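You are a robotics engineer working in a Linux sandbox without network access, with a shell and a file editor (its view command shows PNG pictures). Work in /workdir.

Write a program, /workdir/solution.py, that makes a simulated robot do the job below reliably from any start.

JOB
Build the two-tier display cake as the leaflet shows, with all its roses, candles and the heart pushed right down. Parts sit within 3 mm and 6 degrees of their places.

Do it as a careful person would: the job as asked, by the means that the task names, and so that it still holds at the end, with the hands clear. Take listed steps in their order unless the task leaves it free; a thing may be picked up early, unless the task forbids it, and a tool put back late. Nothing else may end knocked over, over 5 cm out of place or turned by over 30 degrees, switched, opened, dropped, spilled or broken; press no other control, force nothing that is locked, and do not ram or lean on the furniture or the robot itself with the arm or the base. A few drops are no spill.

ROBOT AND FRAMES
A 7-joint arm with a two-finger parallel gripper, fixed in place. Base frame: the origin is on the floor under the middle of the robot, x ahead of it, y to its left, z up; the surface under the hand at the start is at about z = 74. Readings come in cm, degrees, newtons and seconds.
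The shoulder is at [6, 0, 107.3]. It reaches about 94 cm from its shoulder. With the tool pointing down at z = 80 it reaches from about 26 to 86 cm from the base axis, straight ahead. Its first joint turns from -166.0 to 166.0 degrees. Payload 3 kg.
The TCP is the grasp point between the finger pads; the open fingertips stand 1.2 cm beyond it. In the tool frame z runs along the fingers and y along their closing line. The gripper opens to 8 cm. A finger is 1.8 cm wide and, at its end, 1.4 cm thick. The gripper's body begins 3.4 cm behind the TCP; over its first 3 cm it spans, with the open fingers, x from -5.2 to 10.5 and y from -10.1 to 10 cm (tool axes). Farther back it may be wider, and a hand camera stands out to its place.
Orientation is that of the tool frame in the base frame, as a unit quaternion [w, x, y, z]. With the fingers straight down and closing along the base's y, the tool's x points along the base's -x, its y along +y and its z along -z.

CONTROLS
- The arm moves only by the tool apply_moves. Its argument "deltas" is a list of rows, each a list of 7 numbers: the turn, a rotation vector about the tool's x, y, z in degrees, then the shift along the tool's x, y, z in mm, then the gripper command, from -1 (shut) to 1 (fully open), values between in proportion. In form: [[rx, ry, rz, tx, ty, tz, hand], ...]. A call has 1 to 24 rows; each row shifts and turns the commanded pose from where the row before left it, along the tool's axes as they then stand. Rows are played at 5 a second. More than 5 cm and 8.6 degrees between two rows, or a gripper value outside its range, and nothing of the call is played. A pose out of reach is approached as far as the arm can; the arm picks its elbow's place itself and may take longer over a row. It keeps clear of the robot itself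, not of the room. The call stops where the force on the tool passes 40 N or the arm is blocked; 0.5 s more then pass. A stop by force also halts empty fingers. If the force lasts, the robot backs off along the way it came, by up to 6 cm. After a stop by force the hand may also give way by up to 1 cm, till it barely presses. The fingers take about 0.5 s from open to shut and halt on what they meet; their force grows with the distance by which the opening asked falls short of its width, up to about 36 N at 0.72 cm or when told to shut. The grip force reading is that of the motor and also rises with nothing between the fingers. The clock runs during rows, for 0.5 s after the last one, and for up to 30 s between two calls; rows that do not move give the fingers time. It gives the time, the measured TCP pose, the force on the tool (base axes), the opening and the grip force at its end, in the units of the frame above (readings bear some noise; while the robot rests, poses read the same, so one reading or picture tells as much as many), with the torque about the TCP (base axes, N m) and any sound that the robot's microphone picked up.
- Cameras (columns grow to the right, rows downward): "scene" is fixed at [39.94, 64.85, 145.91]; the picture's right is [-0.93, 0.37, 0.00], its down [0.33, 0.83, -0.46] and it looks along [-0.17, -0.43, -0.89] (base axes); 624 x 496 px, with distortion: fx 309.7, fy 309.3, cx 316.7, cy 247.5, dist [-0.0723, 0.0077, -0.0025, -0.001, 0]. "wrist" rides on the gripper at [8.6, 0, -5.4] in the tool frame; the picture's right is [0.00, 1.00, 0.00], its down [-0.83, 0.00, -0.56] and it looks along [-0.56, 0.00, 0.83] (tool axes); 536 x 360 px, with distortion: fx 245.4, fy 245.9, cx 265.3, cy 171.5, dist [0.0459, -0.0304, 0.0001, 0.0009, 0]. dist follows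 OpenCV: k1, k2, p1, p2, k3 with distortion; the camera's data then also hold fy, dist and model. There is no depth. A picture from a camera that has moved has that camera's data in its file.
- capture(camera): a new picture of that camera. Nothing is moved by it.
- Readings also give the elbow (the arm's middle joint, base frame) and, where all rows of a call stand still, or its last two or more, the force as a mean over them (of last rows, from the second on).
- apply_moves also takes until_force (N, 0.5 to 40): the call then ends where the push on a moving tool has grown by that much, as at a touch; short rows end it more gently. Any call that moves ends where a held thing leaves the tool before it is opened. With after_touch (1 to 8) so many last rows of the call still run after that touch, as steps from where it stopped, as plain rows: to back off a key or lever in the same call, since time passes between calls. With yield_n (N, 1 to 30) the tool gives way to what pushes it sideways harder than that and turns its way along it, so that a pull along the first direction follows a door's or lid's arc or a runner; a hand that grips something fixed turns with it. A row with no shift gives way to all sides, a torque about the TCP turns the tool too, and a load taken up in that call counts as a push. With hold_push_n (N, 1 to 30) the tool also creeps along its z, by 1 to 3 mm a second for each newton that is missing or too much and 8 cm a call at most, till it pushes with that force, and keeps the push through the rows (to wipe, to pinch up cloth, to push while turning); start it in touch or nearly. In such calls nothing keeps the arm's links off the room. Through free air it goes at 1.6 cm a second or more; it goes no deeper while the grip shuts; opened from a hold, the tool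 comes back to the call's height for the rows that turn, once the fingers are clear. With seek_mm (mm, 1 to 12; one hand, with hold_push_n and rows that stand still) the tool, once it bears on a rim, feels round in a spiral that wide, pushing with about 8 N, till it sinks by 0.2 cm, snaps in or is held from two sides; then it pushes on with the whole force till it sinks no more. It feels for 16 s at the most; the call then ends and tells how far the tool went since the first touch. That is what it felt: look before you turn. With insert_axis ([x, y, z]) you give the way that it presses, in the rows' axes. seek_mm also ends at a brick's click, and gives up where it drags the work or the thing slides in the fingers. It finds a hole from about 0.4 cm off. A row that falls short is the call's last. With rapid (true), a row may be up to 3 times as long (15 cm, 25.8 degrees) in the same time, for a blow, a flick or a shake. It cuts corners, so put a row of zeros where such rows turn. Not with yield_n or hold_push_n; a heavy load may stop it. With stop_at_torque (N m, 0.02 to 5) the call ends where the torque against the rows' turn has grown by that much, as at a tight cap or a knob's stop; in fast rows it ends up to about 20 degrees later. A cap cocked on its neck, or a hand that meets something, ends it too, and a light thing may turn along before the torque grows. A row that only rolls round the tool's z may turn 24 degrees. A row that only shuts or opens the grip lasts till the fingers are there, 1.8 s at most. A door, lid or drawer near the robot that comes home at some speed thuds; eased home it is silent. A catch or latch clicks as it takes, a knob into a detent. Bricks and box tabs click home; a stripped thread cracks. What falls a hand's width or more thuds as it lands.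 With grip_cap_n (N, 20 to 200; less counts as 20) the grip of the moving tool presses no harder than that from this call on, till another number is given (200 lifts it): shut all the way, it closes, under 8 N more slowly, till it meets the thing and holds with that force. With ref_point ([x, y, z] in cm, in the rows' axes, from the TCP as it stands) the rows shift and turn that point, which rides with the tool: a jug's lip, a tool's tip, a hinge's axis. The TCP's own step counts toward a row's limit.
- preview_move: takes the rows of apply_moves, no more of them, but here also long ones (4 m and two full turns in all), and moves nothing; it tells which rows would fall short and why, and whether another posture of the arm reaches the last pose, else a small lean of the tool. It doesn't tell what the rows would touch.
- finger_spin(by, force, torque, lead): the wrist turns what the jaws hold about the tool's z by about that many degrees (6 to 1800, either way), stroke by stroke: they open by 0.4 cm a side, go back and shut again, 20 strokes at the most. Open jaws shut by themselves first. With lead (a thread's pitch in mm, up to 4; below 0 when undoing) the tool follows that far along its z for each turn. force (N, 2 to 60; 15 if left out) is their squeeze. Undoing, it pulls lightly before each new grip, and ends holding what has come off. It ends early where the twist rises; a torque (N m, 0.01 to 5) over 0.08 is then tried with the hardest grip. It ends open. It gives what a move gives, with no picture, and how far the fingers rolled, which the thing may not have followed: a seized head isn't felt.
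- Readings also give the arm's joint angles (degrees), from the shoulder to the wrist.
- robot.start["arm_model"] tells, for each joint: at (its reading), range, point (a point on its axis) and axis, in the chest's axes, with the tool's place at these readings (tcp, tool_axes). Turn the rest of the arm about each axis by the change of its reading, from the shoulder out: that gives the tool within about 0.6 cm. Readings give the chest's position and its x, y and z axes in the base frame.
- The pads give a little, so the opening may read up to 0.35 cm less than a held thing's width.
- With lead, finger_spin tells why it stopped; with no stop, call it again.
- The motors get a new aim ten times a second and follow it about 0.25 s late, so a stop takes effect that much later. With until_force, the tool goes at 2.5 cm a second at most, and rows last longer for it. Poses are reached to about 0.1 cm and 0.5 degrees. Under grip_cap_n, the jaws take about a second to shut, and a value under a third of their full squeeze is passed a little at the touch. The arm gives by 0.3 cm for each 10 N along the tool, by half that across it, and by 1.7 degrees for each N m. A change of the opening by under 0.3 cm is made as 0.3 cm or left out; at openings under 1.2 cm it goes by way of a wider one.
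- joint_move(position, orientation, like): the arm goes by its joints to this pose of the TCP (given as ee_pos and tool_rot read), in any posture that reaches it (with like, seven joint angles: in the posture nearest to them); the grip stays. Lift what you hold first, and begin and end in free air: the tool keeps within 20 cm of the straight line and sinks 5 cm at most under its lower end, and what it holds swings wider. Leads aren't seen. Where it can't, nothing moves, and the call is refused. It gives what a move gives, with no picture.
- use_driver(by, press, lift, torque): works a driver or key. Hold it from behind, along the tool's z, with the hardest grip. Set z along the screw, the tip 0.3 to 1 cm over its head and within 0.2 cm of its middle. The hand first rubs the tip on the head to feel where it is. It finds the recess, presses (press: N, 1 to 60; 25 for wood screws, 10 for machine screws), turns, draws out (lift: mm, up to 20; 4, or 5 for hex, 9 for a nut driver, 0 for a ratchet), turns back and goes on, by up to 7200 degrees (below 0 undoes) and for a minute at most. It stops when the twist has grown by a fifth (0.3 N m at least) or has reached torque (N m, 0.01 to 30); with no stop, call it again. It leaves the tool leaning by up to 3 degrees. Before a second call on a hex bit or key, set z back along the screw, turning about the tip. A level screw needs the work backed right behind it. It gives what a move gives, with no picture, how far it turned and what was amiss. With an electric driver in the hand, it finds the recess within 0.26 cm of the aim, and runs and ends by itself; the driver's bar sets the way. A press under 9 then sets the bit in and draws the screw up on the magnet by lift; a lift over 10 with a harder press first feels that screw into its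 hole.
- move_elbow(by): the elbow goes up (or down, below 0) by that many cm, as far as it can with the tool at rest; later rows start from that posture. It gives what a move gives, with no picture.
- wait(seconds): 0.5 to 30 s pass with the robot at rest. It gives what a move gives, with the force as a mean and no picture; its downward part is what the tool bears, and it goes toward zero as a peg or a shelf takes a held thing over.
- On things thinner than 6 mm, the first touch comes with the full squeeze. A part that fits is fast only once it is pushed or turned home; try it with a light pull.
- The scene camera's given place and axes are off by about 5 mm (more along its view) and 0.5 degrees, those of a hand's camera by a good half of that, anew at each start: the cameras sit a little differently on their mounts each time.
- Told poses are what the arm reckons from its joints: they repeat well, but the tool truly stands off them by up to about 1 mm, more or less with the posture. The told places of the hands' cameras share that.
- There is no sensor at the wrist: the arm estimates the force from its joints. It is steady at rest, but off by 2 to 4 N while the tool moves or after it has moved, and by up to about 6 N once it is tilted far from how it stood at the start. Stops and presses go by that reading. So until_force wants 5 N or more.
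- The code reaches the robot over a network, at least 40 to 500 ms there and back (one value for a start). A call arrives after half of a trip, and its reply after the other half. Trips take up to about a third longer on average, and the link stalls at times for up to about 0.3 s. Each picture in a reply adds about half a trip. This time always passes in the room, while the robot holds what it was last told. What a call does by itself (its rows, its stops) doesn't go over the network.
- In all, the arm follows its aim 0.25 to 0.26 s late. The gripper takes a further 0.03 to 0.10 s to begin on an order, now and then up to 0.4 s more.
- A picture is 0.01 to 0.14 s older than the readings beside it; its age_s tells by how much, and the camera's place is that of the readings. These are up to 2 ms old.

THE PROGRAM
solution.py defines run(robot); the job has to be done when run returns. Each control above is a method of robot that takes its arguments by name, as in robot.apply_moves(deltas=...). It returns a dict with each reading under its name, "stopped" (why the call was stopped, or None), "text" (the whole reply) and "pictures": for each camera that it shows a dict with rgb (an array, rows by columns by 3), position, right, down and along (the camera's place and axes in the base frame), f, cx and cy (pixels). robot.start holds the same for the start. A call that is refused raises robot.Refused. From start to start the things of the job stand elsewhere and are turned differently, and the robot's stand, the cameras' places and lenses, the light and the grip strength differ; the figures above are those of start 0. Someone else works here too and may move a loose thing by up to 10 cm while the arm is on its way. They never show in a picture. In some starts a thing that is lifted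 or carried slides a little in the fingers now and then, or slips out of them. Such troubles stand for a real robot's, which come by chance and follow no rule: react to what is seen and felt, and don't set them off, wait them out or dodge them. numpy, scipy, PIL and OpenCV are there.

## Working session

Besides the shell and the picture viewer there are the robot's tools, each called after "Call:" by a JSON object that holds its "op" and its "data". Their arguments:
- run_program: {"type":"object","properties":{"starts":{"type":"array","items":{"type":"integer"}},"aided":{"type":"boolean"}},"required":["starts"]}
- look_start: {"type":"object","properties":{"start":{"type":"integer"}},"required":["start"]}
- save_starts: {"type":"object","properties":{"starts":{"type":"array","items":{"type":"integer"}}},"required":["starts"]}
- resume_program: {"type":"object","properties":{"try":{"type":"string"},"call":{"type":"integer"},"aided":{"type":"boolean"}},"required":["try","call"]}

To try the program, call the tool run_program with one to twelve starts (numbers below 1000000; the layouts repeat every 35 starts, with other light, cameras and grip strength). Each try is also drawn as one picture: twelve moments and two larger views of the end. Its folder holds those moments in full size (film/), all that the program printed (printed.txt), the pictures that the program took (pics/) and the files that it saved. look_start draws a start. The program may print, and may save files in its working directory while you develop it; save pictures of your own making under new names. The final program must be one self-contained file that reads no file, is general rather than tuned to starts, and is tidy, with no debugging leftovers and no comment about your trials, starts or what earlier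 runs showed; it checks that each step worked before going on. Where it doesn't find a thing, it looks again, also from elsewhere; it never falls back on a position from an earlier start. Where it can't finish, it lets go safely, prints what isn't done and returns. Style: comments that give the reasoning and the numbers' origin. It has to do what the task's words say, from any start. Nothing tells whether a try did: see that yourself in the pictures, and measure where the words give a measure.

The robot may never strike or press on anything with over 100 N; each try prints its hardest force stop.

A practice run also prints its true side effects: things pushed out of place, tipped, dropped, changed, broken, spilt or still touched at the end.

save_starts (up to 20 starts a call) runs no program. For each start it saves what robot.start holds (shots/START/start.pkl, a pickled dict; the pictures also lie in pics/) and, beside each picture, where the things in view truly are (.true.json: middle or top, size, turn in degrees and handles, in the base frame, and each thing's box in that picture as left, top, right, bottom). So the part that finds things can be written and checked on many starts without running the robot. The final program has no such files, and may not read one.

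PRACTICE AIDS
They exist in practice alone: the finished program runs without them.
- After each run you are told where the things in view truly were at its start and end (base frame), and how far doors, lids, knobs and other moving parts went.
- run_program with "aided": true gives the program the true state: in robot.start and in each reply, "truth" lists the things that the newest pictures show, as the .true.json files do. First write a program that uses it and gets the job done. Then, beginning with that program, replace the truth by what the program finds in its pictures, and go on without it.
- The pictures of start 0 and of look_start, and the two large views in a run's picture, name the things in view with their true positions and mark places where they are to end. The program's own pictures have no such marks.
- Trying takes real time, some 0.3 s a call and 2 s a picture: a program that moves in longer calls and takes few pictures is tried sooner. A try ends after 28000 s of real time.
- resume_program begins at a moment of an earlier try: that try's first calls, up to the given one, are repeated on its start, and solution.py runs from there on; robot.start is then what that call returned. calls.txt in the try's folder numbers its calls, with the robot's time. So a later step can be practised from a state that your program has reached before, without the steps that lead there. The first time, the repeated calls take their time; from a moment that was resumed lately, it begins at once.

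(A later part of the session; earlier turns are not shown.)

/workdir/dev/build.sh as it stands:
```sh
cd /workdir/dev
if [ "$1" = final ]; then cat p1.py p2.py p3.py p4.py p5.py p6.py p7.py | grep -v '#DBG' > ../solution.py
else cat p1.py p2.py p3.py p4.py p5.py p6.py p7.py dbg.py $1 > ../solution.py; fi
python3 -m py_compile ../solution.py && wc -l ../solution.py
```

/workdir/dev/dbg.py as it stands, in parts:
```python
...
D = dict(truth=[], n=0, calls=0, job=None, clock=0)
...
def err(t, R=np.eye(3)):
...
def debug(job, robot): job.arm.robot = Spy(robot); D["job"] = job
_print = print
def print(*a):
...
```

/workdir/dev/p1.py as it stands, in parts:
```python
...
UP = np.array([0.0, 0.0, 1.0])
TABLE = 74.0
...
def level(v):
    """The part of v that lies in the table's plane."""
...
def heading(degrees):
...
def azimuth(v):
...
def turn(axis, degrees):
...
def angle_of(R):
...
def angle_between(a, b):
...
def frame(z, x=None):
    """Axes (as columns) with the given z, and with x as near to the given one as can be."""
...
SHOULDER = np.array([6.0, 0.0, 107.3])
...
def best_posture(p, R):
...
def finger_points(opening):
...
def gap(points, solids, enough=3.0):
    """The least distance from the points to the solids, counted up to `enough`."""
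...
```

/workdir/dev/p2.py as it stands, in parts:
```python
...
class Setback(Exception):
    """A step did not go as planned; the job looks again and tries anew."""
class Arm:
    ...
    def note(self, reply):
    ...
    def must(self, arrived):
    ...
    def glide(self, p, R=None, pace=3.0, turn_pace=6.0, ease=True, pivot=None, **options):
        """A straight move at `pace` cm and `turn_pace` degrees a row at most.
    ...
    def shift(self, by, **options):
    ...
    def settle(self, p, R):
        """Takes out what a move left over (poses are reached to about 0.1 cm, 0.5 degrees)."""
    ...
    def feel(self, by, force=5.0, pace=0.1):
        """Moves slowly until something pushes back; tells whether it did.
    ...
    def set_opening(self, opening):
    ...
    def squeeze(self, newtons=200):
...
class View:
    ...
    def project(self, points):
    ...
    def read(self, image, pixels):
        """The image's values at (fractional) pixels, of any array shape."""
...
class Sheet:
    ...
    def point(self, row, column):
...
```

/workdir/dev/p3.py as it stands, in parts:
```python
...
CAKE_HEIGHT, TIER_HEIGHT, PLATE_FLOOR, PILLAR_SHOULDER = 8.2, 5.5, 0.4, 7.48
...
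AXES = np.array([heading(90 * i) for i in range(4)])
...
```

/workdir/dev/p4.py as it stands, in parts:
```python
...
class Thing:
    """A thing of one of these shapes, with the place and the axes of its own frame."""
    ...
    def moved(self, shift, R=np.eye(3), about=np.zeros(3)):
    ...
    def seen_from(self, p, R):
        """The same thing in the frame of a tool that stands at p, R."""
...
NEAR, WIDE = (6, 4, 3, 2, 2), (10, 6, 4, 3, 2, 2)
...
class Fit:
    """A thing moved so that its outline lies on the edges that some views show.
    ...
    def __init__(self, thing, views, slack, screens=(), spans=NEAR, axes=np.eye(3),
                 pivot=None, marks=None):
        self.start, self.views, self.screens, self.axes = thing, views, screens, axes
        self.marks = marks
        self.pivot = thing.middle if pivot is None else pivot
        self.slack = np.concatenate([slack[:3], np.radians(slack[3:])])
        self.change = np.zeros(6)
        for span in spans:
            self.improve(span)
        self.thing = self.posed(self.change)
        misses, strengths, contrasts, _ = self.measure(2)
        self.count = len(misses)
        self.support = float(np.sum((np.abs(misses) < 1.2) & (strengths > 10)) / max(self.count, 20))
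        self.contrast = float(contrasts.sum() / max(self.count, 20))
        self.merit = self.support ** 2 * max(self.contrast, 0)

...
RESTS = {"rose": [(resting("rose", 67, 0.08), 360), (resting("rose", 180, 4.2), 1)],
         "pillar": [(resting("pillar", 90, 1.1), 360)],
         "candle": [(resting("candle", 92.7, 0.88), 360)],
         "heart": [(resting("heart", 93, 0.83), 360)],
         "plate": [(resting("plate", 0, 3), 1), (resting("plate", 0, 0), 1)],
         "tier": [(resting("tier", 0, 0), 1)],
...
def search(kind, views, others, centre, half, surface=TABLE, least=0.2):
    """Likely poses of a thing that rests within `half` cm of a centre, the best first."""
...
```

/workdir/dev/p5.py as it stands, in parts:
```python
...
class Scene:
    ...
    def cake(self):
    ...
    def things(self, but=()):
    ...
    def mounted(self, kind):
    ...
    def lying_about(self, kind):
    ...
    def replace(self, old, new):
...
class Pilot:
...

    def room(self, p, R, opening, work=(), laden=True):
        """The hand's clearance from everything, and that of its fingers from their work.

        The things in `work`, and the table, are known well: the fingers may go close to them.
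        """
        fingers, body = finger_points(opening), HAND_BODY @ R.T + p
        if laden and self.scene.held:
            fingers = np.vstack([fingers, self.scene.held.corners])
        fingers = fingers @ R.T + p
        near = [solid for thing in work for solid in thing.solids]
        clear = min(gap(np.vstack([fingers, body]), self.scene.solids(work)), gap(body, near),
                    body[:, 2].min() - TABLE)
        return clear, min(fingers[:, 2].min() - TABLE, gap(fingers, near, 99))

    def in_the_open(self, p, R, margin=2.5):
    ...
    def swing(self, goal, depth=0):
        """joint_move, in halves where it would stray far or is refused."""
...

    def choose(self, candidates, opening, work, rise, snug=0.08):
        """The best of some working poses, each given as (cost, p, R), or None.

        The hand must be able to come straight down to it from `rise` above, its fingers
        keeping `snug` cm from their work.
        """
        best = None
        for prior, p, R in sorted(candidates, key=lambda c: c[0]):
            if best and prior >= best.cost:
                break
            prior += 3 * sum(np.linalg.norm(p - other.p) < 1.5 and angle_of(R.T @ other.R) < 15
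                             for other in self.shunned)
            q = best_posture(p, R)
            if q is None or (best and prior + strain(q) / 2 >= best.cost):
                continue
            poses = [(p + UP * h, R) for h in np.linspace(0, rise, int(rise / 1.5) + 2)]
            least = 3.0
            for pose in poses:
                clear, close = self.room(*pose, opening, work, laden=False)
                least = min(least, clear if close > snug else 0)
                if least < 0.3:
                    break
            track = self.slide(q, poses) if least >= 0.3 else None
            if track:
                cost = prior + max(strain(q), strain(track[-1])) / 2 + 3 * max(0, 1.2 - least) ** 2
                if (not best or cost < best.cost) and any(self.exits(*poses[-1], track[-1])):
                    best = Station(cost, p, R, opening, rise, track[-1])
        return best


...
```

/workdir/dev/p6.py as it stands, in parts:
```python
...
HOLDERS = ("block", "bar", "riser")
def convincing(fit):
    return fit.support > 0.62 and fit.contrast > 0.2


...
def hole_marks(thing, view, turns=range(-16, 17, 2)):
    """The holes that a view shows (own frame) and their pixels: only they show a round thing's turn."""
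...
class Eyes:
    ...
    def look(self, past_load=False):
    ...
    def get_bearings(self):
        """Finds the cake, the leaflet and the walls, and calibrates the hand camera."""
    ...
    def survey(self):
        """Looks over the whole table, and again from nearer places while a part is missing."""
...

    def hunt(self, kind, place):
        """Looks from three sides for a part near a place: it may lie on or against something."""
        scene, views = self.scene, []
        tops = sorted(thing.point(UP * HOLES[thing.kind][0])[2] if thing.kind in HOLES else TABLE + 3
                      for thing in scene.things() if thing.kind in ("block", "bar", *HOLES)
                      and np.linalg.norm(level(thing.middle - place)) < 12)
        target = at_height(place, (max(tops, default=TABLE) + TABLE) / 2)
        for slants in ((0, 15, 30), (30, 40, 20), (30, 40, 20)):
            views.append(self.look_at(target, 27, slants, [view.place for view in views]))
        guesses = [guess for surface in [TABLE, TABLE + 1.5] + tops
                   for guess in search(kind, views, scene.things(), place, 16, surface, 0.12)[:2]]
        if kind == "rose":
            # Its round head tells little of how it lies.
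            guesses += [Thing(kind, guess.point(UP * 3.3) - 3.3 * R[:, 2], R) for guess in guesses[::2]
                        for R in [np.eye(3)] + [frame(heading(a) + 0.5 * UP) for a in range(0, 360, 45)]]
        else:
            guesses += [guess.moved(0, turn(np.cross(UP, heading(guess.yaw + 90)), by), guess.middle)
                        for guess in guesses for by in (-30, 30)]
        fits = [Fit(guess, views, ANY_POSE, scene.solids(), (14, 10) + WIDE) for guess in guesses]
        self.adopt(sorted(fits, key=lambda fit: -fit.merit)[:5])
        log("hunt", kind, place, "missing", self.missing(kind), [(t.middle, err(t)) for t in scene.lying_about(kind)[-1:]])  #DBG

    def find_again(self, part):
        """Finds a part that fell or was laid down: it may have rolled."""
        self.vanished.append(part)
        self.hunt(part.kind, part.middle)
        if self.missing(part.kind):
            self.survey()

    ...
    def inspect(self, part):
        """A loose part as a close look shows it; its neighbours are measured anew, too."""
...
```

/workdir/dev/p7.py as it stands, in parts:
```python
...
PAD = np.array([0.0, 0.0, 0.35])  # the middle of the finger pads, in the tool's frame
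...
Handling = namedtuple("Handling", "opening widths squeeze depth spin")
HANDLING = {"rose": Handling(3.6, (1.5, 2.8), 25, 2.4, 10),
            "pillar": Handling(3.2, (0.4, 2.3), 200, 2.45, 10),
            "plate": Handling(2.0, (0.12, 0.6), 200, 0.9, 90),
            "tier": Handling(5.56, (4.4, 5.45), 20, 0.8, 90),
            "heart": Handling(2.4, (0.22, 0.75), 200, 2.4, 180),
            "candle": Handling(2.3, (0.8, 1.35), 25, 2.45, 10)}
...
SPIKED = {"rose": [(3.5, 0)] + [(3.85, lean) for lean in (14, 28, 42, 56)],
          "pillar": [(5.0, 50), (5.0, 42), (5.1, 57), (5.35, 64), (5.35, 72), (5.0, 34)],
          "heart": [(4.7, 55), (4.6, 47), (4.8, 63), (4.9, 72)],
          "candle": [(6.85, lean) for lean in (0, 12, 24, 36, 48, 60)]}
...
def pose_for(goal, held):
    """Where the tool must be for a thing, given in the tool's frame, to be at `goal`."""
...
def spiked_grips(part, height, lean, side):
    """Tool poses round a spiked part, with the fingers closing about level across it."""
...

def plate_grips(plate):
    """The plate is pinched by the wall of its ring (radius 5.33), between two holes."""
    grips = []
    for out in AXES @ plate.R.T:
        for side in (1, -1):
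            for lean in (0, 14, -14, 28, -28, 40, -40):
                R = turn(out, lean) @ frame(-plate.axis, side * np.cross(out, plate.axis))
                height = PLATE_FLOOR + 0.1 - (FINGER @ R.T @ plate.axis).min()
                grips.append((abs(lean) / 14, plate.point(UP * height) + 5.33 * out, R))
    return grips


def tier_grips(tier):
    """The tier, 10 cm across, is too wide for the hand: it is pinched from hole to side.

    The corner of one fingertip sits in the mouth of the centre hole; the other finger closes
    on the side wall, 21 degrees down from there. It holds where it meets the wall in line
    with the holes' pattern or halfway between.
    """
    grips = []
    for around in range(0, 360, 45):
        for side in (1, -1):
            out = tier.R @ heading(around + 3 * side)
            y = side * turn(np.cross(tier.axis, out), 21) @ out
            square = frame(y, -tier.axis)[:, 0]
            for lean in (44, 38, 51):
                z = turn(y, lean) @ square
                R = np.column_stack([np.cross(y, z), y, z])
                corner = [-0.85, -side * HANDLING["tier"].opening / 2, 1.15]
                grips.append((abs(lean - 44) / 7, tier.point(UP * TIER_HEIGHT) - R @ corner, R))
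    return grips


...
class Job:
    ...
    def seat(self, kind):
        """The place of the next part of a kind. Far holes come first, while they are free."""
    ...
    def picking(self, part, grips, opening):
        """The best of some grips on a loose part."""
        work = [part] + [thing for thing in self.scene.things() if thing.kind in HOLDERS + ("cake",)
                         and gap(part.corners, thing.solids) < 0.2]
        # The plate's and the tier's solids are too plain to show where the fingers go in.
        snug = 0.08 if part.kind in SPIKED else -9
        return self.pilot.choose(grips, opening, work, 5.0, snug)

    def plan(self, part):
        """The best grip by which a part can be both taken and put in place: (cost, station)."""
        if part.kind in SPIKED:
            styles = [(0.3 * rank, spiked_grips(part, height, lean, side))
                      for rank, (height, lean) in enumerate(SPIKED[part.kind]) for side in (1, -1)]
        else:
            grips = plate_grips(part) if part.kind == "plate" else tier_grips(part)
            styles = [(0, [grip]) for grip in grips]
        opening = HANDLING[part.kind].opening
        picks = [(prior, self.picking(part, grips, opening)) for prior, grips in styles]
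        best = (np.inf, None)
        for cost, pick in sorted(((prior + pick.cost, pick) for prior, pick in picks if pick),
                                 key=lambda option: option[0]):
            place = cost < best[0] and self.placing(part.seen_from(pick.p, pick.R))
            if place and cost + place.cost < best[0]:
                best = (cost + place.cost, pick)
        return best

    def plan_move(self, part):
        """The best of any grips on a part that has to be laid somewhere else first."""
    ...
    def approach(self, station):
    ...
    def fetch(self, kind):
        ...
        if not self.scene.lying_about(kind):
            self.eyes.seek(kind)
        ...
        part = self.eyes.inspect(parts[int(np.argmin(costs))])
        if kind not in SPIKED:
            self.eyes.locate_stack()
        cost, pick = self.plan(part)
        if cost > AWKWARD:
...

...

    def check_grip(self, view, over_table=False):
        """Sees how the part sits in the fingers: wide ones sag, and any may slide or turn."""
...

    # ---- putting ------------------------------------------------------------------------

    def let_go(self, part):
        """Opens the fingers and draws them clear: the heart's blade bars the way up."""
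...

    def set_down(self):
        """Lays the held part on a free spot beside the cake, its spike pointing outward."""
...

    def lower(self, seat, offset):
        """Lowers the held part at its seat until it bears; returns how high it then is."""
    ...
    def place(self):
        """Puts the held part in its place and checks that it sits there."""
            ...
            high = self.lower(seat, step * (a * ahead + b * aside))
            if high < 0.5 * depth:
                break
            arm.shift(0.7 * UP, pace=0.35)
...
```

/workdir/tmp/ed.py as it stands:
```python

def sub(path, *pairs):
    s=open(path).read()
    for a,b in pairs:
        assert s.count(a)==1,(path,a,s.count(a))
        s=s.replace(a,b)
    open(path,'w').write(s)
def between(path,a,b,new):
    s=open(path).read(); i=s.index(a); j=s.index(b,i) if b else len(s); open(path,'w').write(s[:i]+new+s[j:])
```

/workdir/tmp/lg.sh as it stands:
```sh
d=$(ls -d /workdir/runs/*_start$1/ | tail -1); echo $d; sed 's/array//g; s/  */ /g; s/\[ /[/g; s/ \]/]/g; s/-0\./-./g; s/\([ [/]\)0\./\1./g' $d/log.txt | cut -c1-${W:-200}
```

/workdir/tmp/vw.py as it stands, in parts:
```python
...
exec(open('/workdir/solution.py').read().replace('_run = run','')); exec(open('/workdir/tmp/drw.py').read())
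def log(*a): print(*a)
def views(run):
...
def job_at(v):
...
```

Call:
{"op": "run_program", "data": {"starts": [14,9], "aided": true}}

```text
start 14: the program ran to its end; ended at 2459 s after 1132 calls; force stops 0; side effects: none; picture: runs/032_start14/film.png
truly, at the start (base frame, cm): cake pillar middle [38.4, 58.8, 75.1], turned 73.0 degrees; sugar rose middle [55.0, 17.2, 76.7], turned -10.0 degrees; cake pillar middle [18.2, 44.2, 75.1], turned 51.0 degrees; sugar rose middle [60.1, 16.4, 76.7], turned -10.0 degrees; cake pillar middle [17.2, 54.2, 75.1], turned -143.0 degrees; sugar rose middle [65.2, 15.5, 76.7], turned -10.0 degrees; cake pillar middle [30.6, 39.0, 75.1], turned -34.0 degrees; sugar rose middle [55.8, 22.4, 76.7], turned -10.0 degrees; separator plate middle [36.8, 79.6, 77.6], turned -56.0 degrees; top tier middle [47.0, 66.5, 76.7], turned -45.0 degrees; heart topper middle [78.9, 30.3, 74.6], turned 2.0 degrees; cake candle middle [61.0, 21.5, 78.9], turned -10.0 degrees; cake candle middle [66.1, 20.6, 78.9], turned -10.0 degrees; cake candle middle [56.7, 27.5, 78.9], turned -10.0 degrees; cake candle middle [61.9, 26.6, 78.9], turned -10.0 degrees; pillar block middle [26.9, 57.3, 75.5], turned -45.0 degrees
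truly, at the end (base frame, cm): cake pillar middle [44.5, 46.4, 83.9], turned 37.0 degrees; sugar rose middle [56.3, 51.8, 81.9], turned -84.0 degrees; cake pillar middle [56.8, 46.3, 83.9], turned -113.0 degrees; sugar rose middle [45.3, 51.9, 81.9], turned 179.0 degrees; cake pillar middle [50.6, 40.1, 83.9], turned -172.0 degrees; sugar rose middle [45.1, 40.8, 81.9], turned 85.0 degrees; sugar rose middle [56.2, 40.8, 81.9], turned 171.0 degrees; separator plate middle [50.5, 46.9, 88.7], turned -52.0 degrees; top tier middle [47.0, 66.5, 76.7], turned -45.0 degrees; heart topper middle [78.9, 30.3, 74.6], turned 2.0 degrees; cake candle middle [61.0, 21.4, 78.9], turned -10.0 degrees; cake candle middle [66.1, 20.6, 78.9], turned -10.0 degrees; cake candle middle [56.7, 27.4, 78.9], turned -10.0 degrees; cake candle middle [61.9, 26.6, 78.9], turned -10.0 degrees; display cake middle [50.7, 46.3, 78.1], turned -45.0 degrees; pillar block middle [26.9, 57.3, 75.5], turned -45.0 degrees
Not in place: 1 of 1 plate, 1 of 1 tier, 1 of 1 heart, 4 of 4 candle. | 2x the rose is not where it was. | 1x the plate does not go in. | 1x the plate does not sit in its place. | 8x no plate is to be seen.
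VERDICT ro4 0.14 t0 | pi3 0.11 t0 | pl1 1.10 t0 y-7 | ti1 24.66 t0 y0 | he1 38.58 t93 y47 | ca4 31.53 t0

start 9: the program ran to its end; ended at 1040 s after 615 calls; force stops 0; side effects: none; picture: runs/032_start9/film.png
truly, at the start (base frame, cm): cake pillar middle [39.8, 23.7, 75.1], turned -170.0 degrees; sugar rose middle [48.2, -24.4, 76.7], turned -98.0 degrees; cake pillar middle [31.7, 4.9, 75.1], turned -113.0 degrees; sugar rose middle [47.5, -29.6, 76.7], turned -98.0 degrees; cake pillar middle [41.7, 9.2, 75.1], turned 125.0 degrees; sugar rose middle [46.8, -34.7, 76.7], turned -98.0 degrees; cake pillar middle [78.1, 25.9, 75.1], turned 174.0 degrees; sugar rose middle [53.4, -25.1, 76.7], turned -98.0 degrees; separator plate middle [63.0, 29.7, 77.6], turned -80.0 degrees; top tier middle [69.7, 14.4, 76.7], turned -91.0 degrees; heart topper middle [71.2, -22.2, 74.6], turned 166.0 degrees; cake candle middle [52.7, -30.3, 78.9], turned -98.0 degrees; cake candle middle [52.0, -35.4, 78.9], turned -98.0 degrees; cake candle middle [58.5, -25.8, 78.9], turned -98.0 degrees; cake candle middle [57.8, -31.0, 78.9], turned -98.0 degrees; pillar block middle [49.6, 21.5, 75.5], turned -90.0 degrees
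truly, at the end (base frame, cm): cake pillar middle [63.0, -7.3, 83.9], turned -142.0 degrees; sugar rose middle [58.6, 4.9, 81.9], turned 131.0 degrees; cake pillar middle [54.2, -7.4, 83.9], turned 159.0 degrees; sugar rose middle [50.8, -3.0, 81.9], turned 33.0 degrees; cake pillar middle [54.2, 1.4, 83.9], turned 48.0 degrees; sugar rose middle [58.6, -10.7, 81.9], turned 122.0 degrees; separator plate middle [58.6, -3.0, 87.8], turned 90.0 degrees; top tier middle [58.5, -3.0, 90.3], turned 180.0 degrees; heart topper middle [69.7, 16.0, 74.6], turned -76.0 degrees; cake candle middle [52.7, -30.2, 78.9], turned -98.0 degrees; cake candle middle [52.0, -35.4, 78.9], turned -98.0 degrees; cake candle middle [58.5, -25.8, 78.9], turned -98.0 degrees; cake candle middle [57.8, -30.9, 78.9], turned -98.0 degrees; display cake middle [58.6, -3.0, 78.1], turned -90.0 degrees; pillar block middle [49.6, 21.5, 75.5], turned -90.0 degrees; decoration block middle [52.7, -30.2, 75.5], turned -98.0 degrees
Not in place: 1 of 1 heart, 4 of 4 candle.
VERDICT ro3 0.11 t0 | pi3 0.09 t0 | pl1 0.00 t0 y0 | ti1 0.11 t0 y0 | he1 30.35 t93 y14 | ca4 34.31 t0
```

```bash
cd /workdir && bash tmp/lg.sh 14 | grep -B3 -E "rose is not" | cut -c1-170; bash tmp/lg.sh 14 | sed -n '/fetch plate/,$p' | cut -c1-170 | head -44 | grep -v "lowered.*high \.[7-9]"; echo; bash tmp/lg.sh 9 | sed -n '/fetch heart/,$p' | cut -c1-170 | head -24
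```

```text
 30/118 confirm rose 1.00/.49/52 [.12 .06 -.] e[.07 .02 -.06] t0/0
 30/118 pick cost .1 lean 0 tilt 0 camz -.00
 31/123 confirm rose .80/.19/70 [-.01 .01 -.] e[.06 .04 -.06] t0/0
 31/123 SETBACK the rose is not where it was
--
 35/133 confirm rose 1.00/.57/52 [.04 .17 -.] e[.08 .01 -.03] t0/0
 35/133 pick cost .0 lean 14 tilt 14 camz .24
 36/137 confirm rose .92/.18/74 [-.04 .01 -.] e[.04 .02 -.03] t0/0
 36/137 SETBACK the rose is not where it was
 69/325 fetch plate [2.48]
 70/328 confirm plate 1.00/.76/160 [-.08 .21 .] e[.05 .01 -.01] t0/0 y-32.4
 70/328 holes 4 [-. -. 32.13] rms .32
 71/330 cake 1.00/.68/156 [. -.01 -.]
 71/330 stack 4 [.01 -.01] turn -.05 res .03
 71/330 pick cost 2.5 lean 14 tilt 14 camz -.24
 72/333 confirm plate 1.00/.69/128 [-.03 -.04 .] e[.02 -.03 -.] t0/0 y-.3
 72/338 grip w .32 [-.01 -.05 .03] [1.03 -.43 -2.22]
 73/341 in hand .81/106 [.23 .05 -.14] ang 2.1 | was e[-.19 -.02 .01] t0/0 y2.8 fit e[.03 .03 -.14] t2/0 y1.6
 74/345 in hand .98/108 [-.09 -.04 .01] ang 2.0 | was e[.06 -.04 .05] t0/2 y4.4 fit e[-.02 -.08 .06] t2/2 y3.9
 74/345 place cost .0
 74/356 lowered [-.05 -.17] True first .60 high .60 [-.1 -1.1 .1] w .28
 74/382 lowered [-.1 -.34] True first .48 high .48 [-1.3 -.3 -.8] w .28
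 74/413 SETBACK the plate does not go in
 75/418 in hand .93/108 [-.03 -.03 .02] ang .5 | was e[.04 . -.01] t0/0 y4.5 fit e[.02 -.02 .01] t1/0 y4.6
 75/418 place cost .0
 75/429 lowered [.05 .17] True first .43 high .43 [-.1 -.5 .2] w .28
 76/432 seated .31/.02/140 [-.13 .15 -.] askew 6.0 | seat e[.28 -.61 -.87] t0/0 y6.1
 77/434 seated .22/.02/286 [-.15 .11 -.13] askew 2.6 | seat e[.28 -.61 -.87] t0/0 y6.1
 78/436 seated .27/.02/471 [-.03 .18 -.02] askew 2.6 | seat e[.28 -.61 -.87] t0/0 y6.1
 79/438 SETBACK the plate does not sit in its place
 82/447 plate .39/.19 .39/.18 .27/.20 .27/.15 .24/.09
 82/447 hunt plate [50.78 46.29 87.83] missing 1 []
 85/453 cake .49/.41/414 [-.08 -.26 .01]
 85/453 tier .81/.52
 85/453 []
 85/453 plate .09/.04 .15/.06 .14/.05 .21/.09 .49/.06 .19/-.01
 85/453 block .85/.74
 85/453 sites c0.23/.00 r0.33/.00 r0.37/.00 c0.90/.38 c0.85/.32 r0.30/.00 r0.39/.00 c0.76/.35 c0.82/.35
 85/453 bar .78/.72
 85/453 riser .31/.18
 85/453 riser .29/.18 .31/.18 .28/.18 .30/.19 .28/.18 .31/.18
 85/453 []
 85/453 heart .89/.68

 66/344 fetch heart [10.22]
 67/348 confirm heart .96/.76/165 [-.01 .06 .] e[-. .04 -.02] t93/93 y-.1
 67/348 re-lay inf 1.2
 67/348 pick cost 1.2 lean 93 tilt 0 camz .00
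 68/351 confirm heart .88/.54/271 [.01 -.03 .] e[.01 .01 -.02] t93/93 y0.0
 68/356 grip w .38 [.01 .03 .] [.04 .18 1.71]
 68/365 set down [-19.01 10.98 .66] tilt 93
 71/374 heart .97/.74 .97/.74 .97/.74 .97/.74 .97/.74
 71/374 hunt heart [69.64 16.08 74.66] missing 0 [(([69.68, 15.97, 74.57]), 'e[-. .08 -.03] t92/93 y-.2')]
 71/374 fetch heart [9.11]
 72/376 confirm heart .91/.76/165 [-.04 .03 .] e[-.04 .11 -.02] t92/93 y-.4
 72/376 re-lay inf .1
 72/376 pick cost .1 lean 92 tilt 0 camz .00
 73/380 confirm heart .86/.71/205 [.01 -.04 -.] e[-.03 .07 -.03] t92/93 y-.5
 73/385 grip w .44 [-.02 .03 -.03] [-.11 .58 .54]
 73/392 set down [-19.1 10.99 .66] tilt 92
 76/401 heart .97/.74 .97/.74 .97/.74 .97/.74 .97/.74
 76/401 hunt heart [69.64 16.17 74.66] missing 0 [(([69.64, 16.28, 74.59]), 'e[.06 .09 -.01] t92/93 y-.1')]
 76/401 fetch heart [9.1]
 77/403 confirm heart .95/.81/164 [-.02 .01 .] e[.04 .1 -.] t92/93 y-.3
 77/403 re-lay inf .1
 77/403 pick cost .1 lean 92 tilt 0 camz .00
 78/407 confirm heart .90/.70/207 [.02 -.02 -.] e[.05 .08 -.01] t92/93 y-.2
 78/412 grip w .44 [-.02 .01 -.1] [-1.94 1.34 1.82]
```

```bash
cd /workdir && cat > tmp/tt.py <<'E'
exec(open('/workdir/tmp/vw.py').read().split("if __name__")[0])
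V=views('032_start9'); j=job_at(V[73]); part=j.scene.lying_about('heart')[0]; print(part.middle,part.axis,j.scene.cake.p)
for h,lean in SPIKED['heart']:
  for side in (1,-1):
    g=spiked_grips(part,h,lean,side); pk=j.picking(part,g,2.4); print(lean,side,len(g),pk and round(pk.cost,1),end=' ')
    if pk:
        held=part.seen_from(pk.p,pk.R); seat=j.seat('heart')
        for spin in (0,180):
            p,R=pose_for(Thing('heart',seat.p,seat.R@turn(UP,spin)),held); q=best_posture(p,R); print('|',R[:,2],q is not None and q.round(),np.array(j.pilot.room(p,R,2.4,j.scene.stack[:1]+j.scene.mounted('plate')+j.scene.mounted('tier'),False)),end='')
    print()
E
OMP_NUM_THREADS=1 python3 tmp/tt.py; rm -f tmp/a.png; OMP_NUM_THREADS=1 python3 tmp/vw.py start14 "[73,74,75,76]" 1.2 2
```

```text
[69.64 16.01 74.58] [-0.97 -0.24 -0.04] [58.64 -2.92 74.  ]Traceback (most recent call last):
  File "/workdir/tmp/tt.py", line 5, in <module>
    g=spiked_grips(part,h,lean,side); pk=j.picking(part,g,2.4); print(lean,side,len(g),pk and round(pk.cost,1),end=' ')
                                                                ~~~~~^^^^^^^^^^^^^^^^^^^^^^^^^^^^^^^^^^^^^^^^^^^^^^^^^^
TypeError: print() got an unexpected keyword argument 'end'
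```

View /workdir/tmp/a.png

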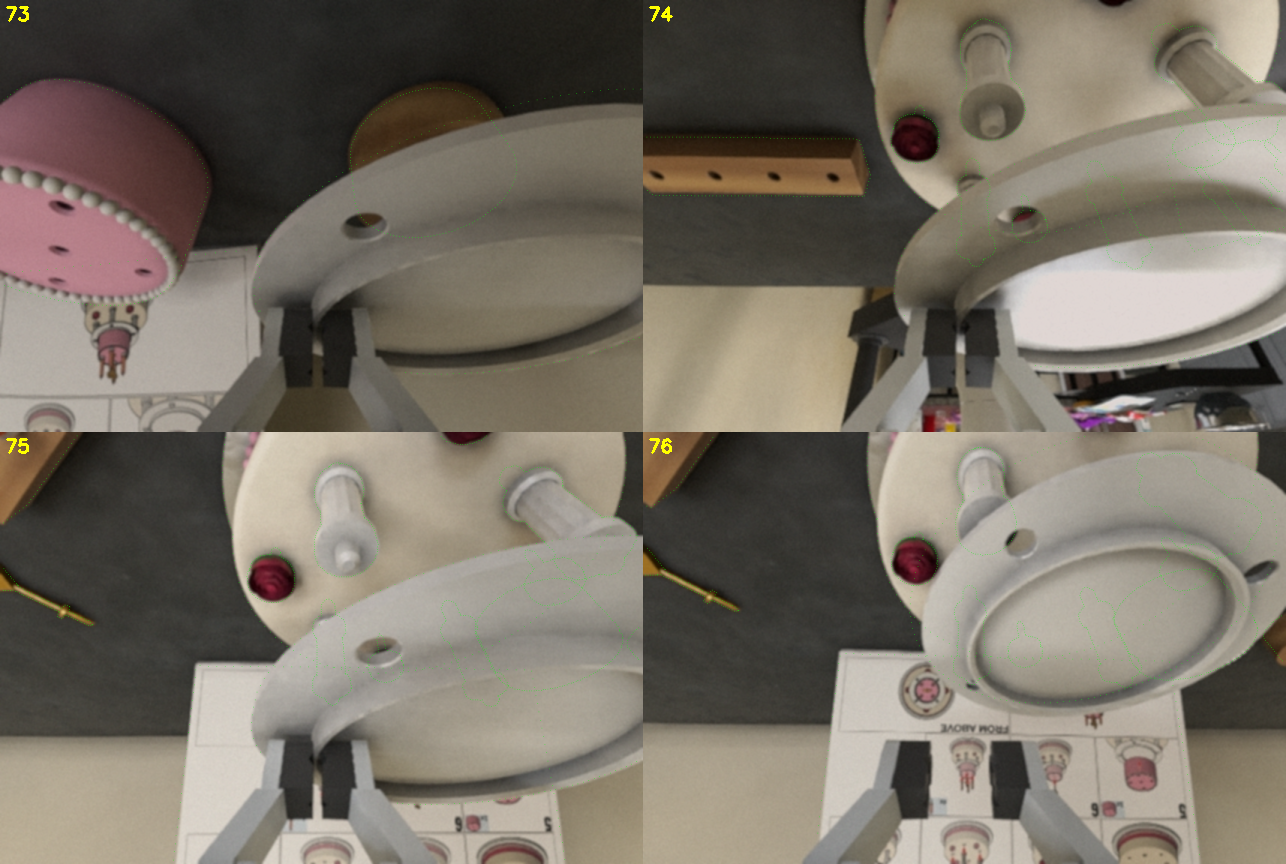

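```bash
cd /workdir && sed -i 's/^def log(\*a): print(\*a)/print=_print\ndef log(*a): print(*a)/' tmp/vw.py && OMP_NUM_THREADS=1 python3 tmp/tt.py; cat > dev/x7.py <<'E'
def rim_grips(plate, slope, lean):
    grips = []
    for out in AXES @ plate.R.T:
        for side in (1, -1):
            y = side * turn(np.cross(plate.axis, out), slope) @ out
            z = turn(y, lean) @ frame(y, -plate.axis)[:, 0]
            R = np.column_stack([np.cross(y, z), y, z])
            grips.append((0, plate.point(UP * 0.6) + 6.33 * out - z * 0.7, R))
    return grips
def run(robot):
    job = Job(robot); debug(job, robot); arm, eyes, sc, pilot = job.arm, job.eyes, job.scene, job.pilot
    eyes.get_bearings(); eyes.survey()
    def true():
        eyes.look(); u = [u for u in D["truth"] if u["name"] == "separator plate"][0]; return u
    home = sc.lying_about("plate")[0]
    for name, lean in (("rim", 0), ("rim", 15), ("ring", 0), ("ring", 14), ("ring", -14), ("rim", -28)):
        part = eyes.inspect(sc.lying_about("plate")[0])
        G = rim_grips(part, 25, lean) if name == "rim" else [g for g in plate_grips(part) if abs(np.degrees(np.arcsin(g[2][2, 0])) - lean) < 2]
        op = 3.8 if name == "rim" else 2.0
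        st = job.picking(part, G, op)
        if not st: _print(name, lean, "none"); continue
        arm.set_opening(op); job.approach(st); arm.glide(st.p + UP, st.R, pace=0.5); arm.settle(st.p + UP, st.R); arm.feel(st.p - arm.p, pace=0.15); arm.squeeze()
        sc.held = part.seen_from(arm.p, arm.R); sc.loose.remove(part); p0, R0 = arm.p, arm.R; out = []
        def rec(): true(); out.append("w%.2f %s" % (arm.width, err(sc.held.moved(arm.p, arm.R), part.R)))
        rec(); arm.shift(0.7 * UP, pace=0.25); arm.shift(4.3 * UP, pace=1); rec()
        arm.shift(15 * UP)
        for by in (50, -50):
            q = arm.q.copy(); q[6] += by * np.sign(-45 - arm.q[6]) if by > 0 else 0
            arm.glide(arm.p + level(SHOULDER - p0) * by / 300, turn(UP, by / 2) @ arm.R, pace=4, turn_pace=8)
        arm.note(robot.wait(seconds=15)); arm.glide(p0 + 5 * UP, R0); rec()
        _print(name, lean, " | ".join(out).replace("0.", ".").replace("  ", " "))
        u = true(); off = level(home.middle - u["centre"]); arm.glide(p0 + off + UP, R0, pace=1); arm.feel(-1.3 * UP); arm.set_opening(op); arm.shift(5 * UP, pace=1); sc.held = None; sc.loose.append(home)
E
bash dev/build.sh x7.py
```

```text
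[69.64 16.01 74.58] [-0.97 -0.24 -0.04] [58.64 -2.92 74.  ]
55 1 1 None 
55 -1 1 None 
47 1 1 None 
47 -1 1 None 
63 1 1 None 
63 -1 1 None 
72 1 1 None 
72 -1 1 None 
2279 ../solution.py
```

Call:
{"op": "run_program", "data": {"starts": [10,14], "aided": true}}

```text
start 10: the program ran to its end; ended at 373 s after 172 calls; force stops 0; side effects: none; picture: runs/033_start10/film.png
truly, at the start (base frame, cm): cake pillar middle [44.3, -5.6, 75.1], turned -120.0 degrees; sugar rose middle [69.5, -32.9, 76.7], turned -120.0 degrees; cake pillar middle [43.4, 11.4, 75.1], turned -180.0 degrees; sugar rose middle [67.0, -37.5, 76.7], turned -120.0 degrees; cake pillar middle [35.4, 14.5, 75.1], turned 117.0 degrees; sugar rose middle [64.4, -42.0, 76.7], turned -120.0 degrees; cake pillar middle [61.3, 4.7, 75.1], turned -18.0 degrees; sugar rose middle [74.0, -35.5, 76.7], turned -120.0 degrees; separator plate middle [68.6, 19.5, 77.6], turned -70.0 degrees; top tier middle [75.3, 3.8, 76.7], turned -90.0 degrees; heart topper middle [42.9, -25.3, 74.6], turned -56.0 degrees; cake candle middle [71.5, -40.0, 78.9], turned -120.0 degrees; cake candle middle [68.9, -44.5, 78.9], turned -120.0 degrees; cake candle middle [78.6, -38.1, 78.9], turned -120.0 degrees; cake candle middle [76.0, -42.6, 78.9], turned -120.0 degrees; pillar block middle [54.6, 11.5, 75.5], turned -90.0 degrees
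truly, at the end (base frame, cm): cake pillar middle [44.3, -5.6, 75.1], turned -120.0 degrees; sugar rose middle [69.5, -32.9, 76.7], turned -120.0 degrees; cake pillar middle [43.4, 11.4, 75.1], turned -180.0 degrees; sugar rose middle [67.0, -37.5, 76.7], turned -120.0 degrees; cake pillar middle [35.4, 14.5, 75.1], turned 117.0 degrees; sugar rose middle [64.4, -42.0, 76.7], turned -120.0 degrees; cake pillar middle [61.3, 4.7, 75.1], turned -18.0 degrees; sugar rose middle [74.0, -35.5, 76.7], turned -120.0 degrees; separator plate middle [69.0, 19.5, 77.6], turned -66.0 degrees; top tier middle [75.3, 3.8, 76.7], turned -90.0 degrees; heart topper middle [42.9, -25.3, 74.6], turned -56.0 degrees; cake candle middle [71.5, -40.0, 78.9], turned -120.0 degrees; cake candle middle [68.9, -44.5, 78.9], turned -120.0 degrees; cake candle middle [78.6, -38.1, 78.9], turned -120.0 degrees; cake candle middle [76.0, -42.6, 78.9], turned -120.0 degrees; plate riser middle [68.7, 19.5, 75.5], turned -90.0 degrees
rim 0 w2.47 e[ .01 -.16 -. ] t0/0 y-.4 | w2.47 e[ .01 -.11 -.03] t0/0 y-.4 | w2.45 e[ .01 -.1  .01] t0/0 y-.5
rim 15 w2.47 e[-.04 -.16 -. ] t0/0 y-.5 | w2.47 e[ .04 -.1 -.05] t0/0 y-.4 | w2.47 e[-.01 -.06 . ] t0/1 y.4
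ring 0 w.31 e[-.02 -.03 . ] t0/0 y-1.0 | w.31 e[ .02 -.01 .08] t0/0 y-1.0 | w.31 e[ .07 -.  .02] t0/1 y-.3
ring 14 w.27 e[ .36 -.03 . ] t0/0 y-3.5 | w.27 e[ .32 -.03 -.02] t0/0 y-3.5 | w.27 e[ .32 -.04 .02] t0/0 y-3.8
ring -14 w.31 e[-.07 -.09 . ] t0/0 y.2 | w.31 e[-.04 -.03 .05] t0/0 y.2 | w.31 e[-.13 -.08 .01] t0/0 y.2
rim -28 w2.48 e[-.08 -.15 -. ] t0/0 y.0 | w2.47 e[-.02 -.15 .02] t0/0 y-.0 | w2.47 e[-.04 -.15 -. ] t0/0 y-.2

start 14: the program ran to its end; ended at 395 s after 161 calls; force stops 0; side effects: none; picture: runs/033_start14/film.png
truly, at the start (base frame, cm): cake pillar middle [38.4, 58.8, 75.1], turned 73.0 degrees; sugar rose middle [55.0, 17.2, 76.7], turned -10.0 degrees; cake pillar middle [18.2, 44.2, 75.1], turned 51.0 degrees; sugar rose middle [60.1, 16.4, 76.7], turned -10.0 degrees; cake pillar middle [17.2, 54.2, 75.1], turned -143.0 degrees; sugar rose middle [65.2, 15.5, 76.7], turned -10.0 degrees; cake pillar middle [30.6, 39.0, 75.1], turned -34.0 degrees; sugar rose middle [55.8, 22.4, 76.7], turned -10.0 degrees; separator plate middle [36.8, 79.6, 77.6], turned -56.0 degrees; top tier middle [47.0, 66.5, 76.7], turned -45.0 degrees; heart topper middle [78.9, 30.3, 74.6], turned 2.0 degrees; cake candle middle [61.0, 21.5, 78.9], turned -10.0 degrees; cake candle middle [66.1, 20.6, 78.9], turned -10.0 degrees; cake candle middle [56.7, 27.5, 78.9], turned -10.0 degrees; cake candle middle [61.9, 26.6, 78.9], turned -10.0 degrees; pillar block middle [26.9, 57.3, 75.5], turned -45.0 degrees
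truly, at the end (base frame, cm): cake pillar middle [38.4, 58.8, 75.1], turned 73.0 degrees; sugar rose middle [55.0, 17.2, 76.7], turned -10.0 degrees; cake pillar middle [18.2, 44.2, 75.1], turned 51.0 degrees; sugar rose middle [60.1, 16.4, 76.7], turned -10.0 degrees; sugar rose middle [65.2, 15.5, 76.7], turned -10.0 degrees; cake pillar middle [30.6, 39.0, 75.1], turned -34.0 degrees; sugar rose middle [55.8, 22.4, 76.7], turned -10.0 degrees; separator plate middle [37.0, 79.8, 77.6], turned -59.0 degrees; top tier middle [47.0, 66.5, 76.7], turned -45.0 degrees; heart topper middle [78.9, 30.3, 74.6], turned 2.0 degrees; cake candle middle [61.0, 21.5, 78.9], turned -10.0 degrees; cake candle middle [66.1, 20.6, 78.9], turned -10.0 degrees; cake candle middle [56.7, 27.5, 78.9], turned -10.0 degrees; cake candle middle [61.9, 26.6, 78.9], turned -10.0 degrees; plate riser middle [36.7, 79.6, 75.5], turned -76.0 degrees; pillar block middle [26.9, 57.3, 75.5], turned -45.0 degrees
rim 0 w2.48 e[-.02 -.09 .01] t0/0 y-.3 | w2.48 e[-.04 -.02 .01] t0/0 y-.2 | w2.48 e[ .02 -.03 .02] t0/0 y-.4
rim 15 w2.48 e[ .15 -.06 .01] t0/1 y-.2 | w2.48 e[ .1  .02 -.01] t0/1 y-.1 | w2.48 e[.18 .02 .06] t0/0 y-.0
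ring 0 none
ring 14 w.32 e[-.18 .02 .01] t0/0 y2.6 | w.32 e[-.15 .03 .02] t0/0 y2.6 | w.32 e[-.14 -.02 -. ] t0/0 y2.5
ring -14 w.32 e[-.24 .05 .01] t0/0 y2.8 | w.28 e[-.1  .06 .31] t0/4 y1.8 | w.28 e[-.04 .01 .29] t0/5 y.7
rim -28 w2.48 e[ .01 -.01 .01] t0/0 y.0 | w2.48 e[-.08 -.07 -.01] t0/0 y-.1 | w2.48 e[-.02 -.03 .09] t0/1 y.0
```

```bash
cd /workdir && python3 - <<'E'
exec(open('tmp/ed.py').read())
sub('dev/p4.py',('self.merit = self.support ** 2 * max(self.contrast, 0)','self.merit = self.support ** 2 * (max(self.contrast, 0) + 0.05)'))
sub('dev/p6.py',('''    return fit.support > 0.62 and fit.contrast > 0.2
''','''    """Two thirds of the outline on edges and the right colours; nearly all, for white on white."""
    return fit.support + 1.25 * np.clip(fit.contrast, 0, 0.2) > 0.87
'''),('''    def hunt(self, kind, place):''','''    def hunt(self, kind, place, guesses=()):'''),
('''        guesses = [guess for surface in [TABLE, TABLE + 1.5] + tops
                   for guess in search(kind, views, scene.things(), place, 16, surface, 0.12)[:2]]
''','''        guesses = list(guesses)
        for surface in [TABLE, TABLE + 1.5] + tops:
            guesses += search(kind, views, scene.things(), place, 16, surface, 0.12)[:2]
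'''),('self.hunt(part.kind, part.middle)','self.hunt(part.kind, part.middle, [part])'))
sub('dev/p5.py',('''    def room(self, p, R, opening, work=(), laden=True):''','''    def room(self, p, R, opening, work=(), laden=True):'''),
('''        return clear, min(fingers[:, 2].min() - TABLE, gap(fingers, near, 99))
''','''        # The solids of a loose plate or tier are too plain to show where the fingers go in.
        near = [solid for thing in work for solid in thing.solids
                if thing.kind not in ("plate", "tier") or thing in self.scene.stack]
        return clear, min(fingers[:, 2].min() - TABLE, gap(fingers, near, 99))
'''),('def choose(self, candidates, opening, work, rise, snug=0.08):','def choose(self, candidates, opening, work, rise):'),
('''        The hand must be able to come straight down to it from `rise` above, its fingers
        keeping `snug` cm from their work.
''','''        The hand must be able to come straight down to it from `rise` above, keeping 3 mm from
        all things but the fingers' own work, which they need only miss.
'''),('clear if close > snug else 0','clear if close > 0.08 else 0'))
between('dev/p7.py','def plate_grips','def tier_grips','''def slanted(out, axis, side, slope, lean):
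    """Tool axes that close along a radius, `slope` degrees downhill outward, leaning sideways."""
    y = side * turn(np.cross(axis, out), slope) @ out
    z = turn(y, lean) @ frame(y, -axis)[:, 0]
    return np.column_stack([np.cross(y, z), y, z])


def rim_grips(plate):
    """The plate is clamped, between two holes, from inside its ring to its outer edge.

    The line from the ring's top (radius 5.17, 1.2 high) to the edge's foot slopes by 25 degrees.
    """
    return [(abs(lean) / 28, plate.point(UP * 0.6) + 6.33 * out - 0.7 * R[:, 2], R)
            for out in AXES @ plate.R.T for side in (1, -1) for lean in (0, 14, -14, 28, -28)
            for R in [slanted(out, plate.axis, side, 25, lean)]]


def ring_grips(plate):
    """Flat on the table, it can only be pinched by the thin wall of its ring, best squarely."""
    return [(2 + abs(lean) / 4 + slope / 8,
             plate.point(UP * (PLATE_FLOOR + 0.1 - (finger_points(2) @ R.T @ plate.axis).min()))
             + 5.33 * out, R)
            for out in AXES @ plate.R.T for side in (1, -1) for lean in (0, 14, -14, 28, -28)
            for slope in (0, 6) for R in [slanted(out, plate.axis, side, slope, lean)]]


''')
sub('dev/p7.py',('''            y = side * turn(np.cross(tier.axis, out), 21) @ out
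            square = frame(y, -tier.axis)[:, 0]
            for lean in (44, 38, 51):
                z = turn(y, lean) @ square
                R = np.column_stack([np.cross(y, z), y, z])
''','''            for lean in (44, 38, 51):
                R = slanted(out, tier.axis, side, 21, lean)
'''),('"plate": Handling(2.0, (0.12, 0.6), 200, 0.9, 90)','"plate": Handling(3.8, (0.12, 2.8), 200, 0.9, 90)'),
('''        work = [part] + [thing for thing in self.scene.things() if thing.kind in HOLDERS + ("cake",)
                         and gap(part.corners, thing.solids) < 0.2]
        # The plate's and the tier's solids are too plain to show where the fingers go in.
        snug = 0.08 if part.kind in SPIKED else -9
        return self.pilot.choose(grips, opening, work, 5.0, snug)
''','''        work = [part] + [thing for thing in self.scene.things() if thing.kind not in SPIKED
                         and thing is not part and gap(part.corners, thing.solids) < 0.2]
        return self.pilot.choose(grips, opening, work, 5.0)
'''),('''        if part.kind in SPIKED:
            styles = [(0.3 * rank, spiked_grips(part, height, lean, side))
                      for rank, (height, lean) in enumerate(SPIKED[part.kind]) for side in (1, -1)]
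        else:
            grips = plate_grips(part) if part.kind == "plate" else tier_grips(part)
            styles = [(0, [grip]) for grip in grips]
        opening = HANDLING[part.kind].opening
        picks = [(prior, self.picking(part, grips, opening)) for prior, grips in styles]
''','''        opening = HANDLING[part.kind].opening
        if part.kind in SPIKED:
            styles = [(0.3 * rank, spiked_grips(part, height, lean, side), opening)
                      for rank, (height, lean) in enumerate(SPIKED[part.kind]) for side in (1, -1)]
        elif part.kind == "plate":
            styles = [(0, [grip], opening) for grip in rim_grips(part)] + [(0, ring_grips(part), 2.0)]
        else:
            styles = [(0, [grip], opening) for grip in tier_grips(part)]
        picks = [(prior, self.picking(part, *style)) for prior, *style in styles]
'''),('''        if kind not in SPIKED:
            self.check_grip(self.eyes.look(), over_table=True)
''','''        if kind not in SPIKED:
            self.check_grip(self.eyes.look())
'''),('''            if high < 0.5 * depth:
''','''            if high < (0.5 if kind in SPIKED else 0.3) * depth:
'''))
between('dev/p7.py','    def check_grip','    # ---- putting','''    def check_grip(self, view):
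        """Sees how the part sits in the fingers: the tier sags, and any part may slide or turn."""
        arm, scene = self.arm, self.scene
        part = scene.held.moved(arm.p, arm.R)
        grip = dict(axes=arm.R, pivot=arm.p + arm.R @ PAD, spans=WIDE)
        if part.kind == "tier":
            fit = Fit(part, [view], np.array([0.2, 0.1, 0.2, 3, 3, 3]), **grip,
                      marks=hole_marks(part, view))
            moved = fit.support > 0.5
            log("  in hand %.2f/%d" % (fit.support, fit.count), fit.thing.middle - part.middle, "ang %.1f" % angle_of(fit.thing.R @ part.R.T), "w %.2f" % arm.width, "| was", err(part), "fit", err(fit.thing))  #DBG
        else:
            kept = Fit(part, [view], np.array([0.04, 0.04, 0.04, 0.5, 0.5, 0.5]), **dict(grip, spans=(2, 2)))
            slack = np.array([0.35, 0.05, 0.35, 1, 8, 1] if part.kind in SPIKED else [0.2, 0.1, 0.2, 3, 3, 3])
            fit = max((Fit(part.moved(0, turn(arm.R[:, 1], by), grip["pivot"]), [view], slack, **grip)
                       for by in (0, 12, -12, 26, -26)), key=lambda fit: fit.support)
            # One picture tells depth less well than the grasp did: trust it only for a real slip.
            pixels = np.abs(view.project(fit.thing.corners) - view.project(part.corners)).max()
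            moved = fit.support > max(0.55, kept.support + 0.1) and pixels > 4
            log("  in hand kept %.2f wide %.2f px %.1f" % (kept.support, fit.support, pixels), "SLIP" * bool(moved), "tip", arm.R.T @ (fit.thing.p - part.p), "ang %.1f" % angle_between(fit.thing.axis, part.axis), "| was", err(part, arm.R), "fit", err(fit.thing, arm.R))  #DBG
        if moved:
            scene.held = fit.thing.seen_from(arm.p, arm.R)

''')
between('dev/p7.py','    def set_down','    def lower','''    def resting_places(self, kind):
        """Where a part could be laid down, the roomiest and handiest first, as (cost, part)."""
        scene, rest = self.scene, RESTS[kind][0][0]
        solids, places = scene.solids(), []
        if kind == "plate":
            places = [(0, Thing(kind, riser.p + rest.p)) for riser in scene.lying_about("riser")]
            rest = RESTS[kind][1][0]
        size = np.ptp(rest.corners, axis=0).max()
        for spot in (scene.cake.p + heading(a) * r for a in range(0, 360, 15) for r in (19, 24, 29)):
            outward = level(spot - SHOULDER)
            free = gap(spot[None] + UP, solids, 14) - size / 2
            if free > 2 and 34 < np.linalg.norm(outward) < 70:
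                # Best with its spike pointing away from the robot, as the hand then leans.
                for by in range(-120, 121, 30) if kind in SPIKED else [0]:
                    R = turn(UP, azimuth(outward) + by - azimuth(-rest.axis))
                    places.append((1 + abs(by) / 45 + (14 - size / 2 - free) / 3,
                                   rest.moved(spot - level(rest.middle), R, level(rest.middle))))
        return sorted(places, key=lambda place: place[0])

    def laying(self, rest):
        """The best station from which the held part is laid down, about like `rest`."""
        held = self.scene.held
        opening = max(HANDLING[held.kind].opening, self.arm.width + 1.1)
        points = np.vstack([held.corners, finger_points(opening)])
        if held.kind in SPIKED:
            leans = [frame(-UP) @ turn([0, 1, 0], by) for by in range(-60, 61, 4)]
            axes = [turn(UP, azimuth(rest.axis) - azimuth(lean @ held.axis)) @ lean for lean in leans]
        else:
            axes = [turn(UP, by) @ swing(held.axis, UP) for by in range(0, 360, 15)]
        risers = [riser for riser in self.scene.lying_about("riser")
                  if np.linalg.norm(level(riser.p - rest.p)) < 1]
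        poses = []
        for R in axes:
            p = rest.middle - R @ held.middle
            p[2] = max(p[2] * bool(risers), TABLE + 0.1 - (points @ R[2]).min())
            poses.append((angle_between(R @ held.axis, rest.axis) / 4, p, R))
        return self.pilot.choose(poses, opening, risers, 6.0)

    def set_down(self):
        """Lays the held part where it can be taken up again with a grip that puts it in place."""
        arm, held = self.arm, self.scene.held
        best, station = np.inf, None
        for prior, rest in self.resting_places(held.kind)[:120:2]:
            option = prior < best - 3 and self.laying(rest)
            if option:
                cost = prior + option.cost + min(self.plan(rest)[0], 30)
                if cost < best:
                    best, station = cost, option
        if not station:
            raise Setback("there is no room to lay the %s down" % held.kind)
        self.approach(station)
        arm.must(arm.glide(station.p + 1.5 * UP, station.R, pace=1.0))
        if not arm.feel(-2.5 * UP, pace=0.12):
            raise Setback("the table is not felt")
        arm.shift(0.1 * UP, pace=0.1)
        part = held.moved(arm.p, arm.R)
        log("  set down", self.scene.cake.R.T @ (part.middle - self.scene.cake.p), "tilt %.0f" % angle_between(part.axis, UP), "cost %.1f" % best)  #DBG
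        self.astray, self.station = part, None
        self.let_go(part)

''')
E
bash dev/build.sh; cat > tmp/tt.py <<'E'
exec(open('/workdir/tmp/vw.py').read().split("if __name__")[0])
V=views('032_start9'); j=job_at(V[73]); part=j.scene.lying_about('heart')[0]; c,st=j.plan_move(part); j.scene.held=part.seen_from(st.p,st.R); j.scene.loose.remove(part); j.arm.width=.4
def stop(st): print(st.p,st.R[:,2],st.cost); raise KeyError
j.approach=stop; t=time.time()
try: j.set_down()
except KeyError: print(time.time()-t)
V=views('032_start14'); j=job_at(V[71]); part=j.scene.lying_about('plate')[0]; t=time.time(); c,st=j.plan(part); print(c,st.opening,st.R[:,2],time.time()-t); j.scene.held=part.seen_from(st.p,st.R); j.scene.loose.remove(part); j.arm.width=2.4; j.approach=stop; t=time.time()
try: j.set_down()
except KeyError: print(time.time()-t)
j.scene.held=None; j.scene.loose=[t for t in j.scene.loose if t.kind!='riser']; flat=part.moved(-3*UP+[0,-5,0]); j.scene.loose.append(flat); c,st=j.plan(flat); print(c,st and st.opening)
E
OMP_NUM_THREADS=1 python3 tmp/tt.py
```

```text
2284 ../solution.py
[ 38.19 -23.46  75.47] [ 0.  0. -1.] 0.48653743371034464
1.6271672248840332
0.031162768882295824 3.8 [ 0.35  0.23 -0.91] 0.19375896453857422
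[35.21 73.01 78.23] [ 0.11  0.41 -0.91] 0.002459204692892212
0.45807528495788574
2.001055787366275 2.0
```

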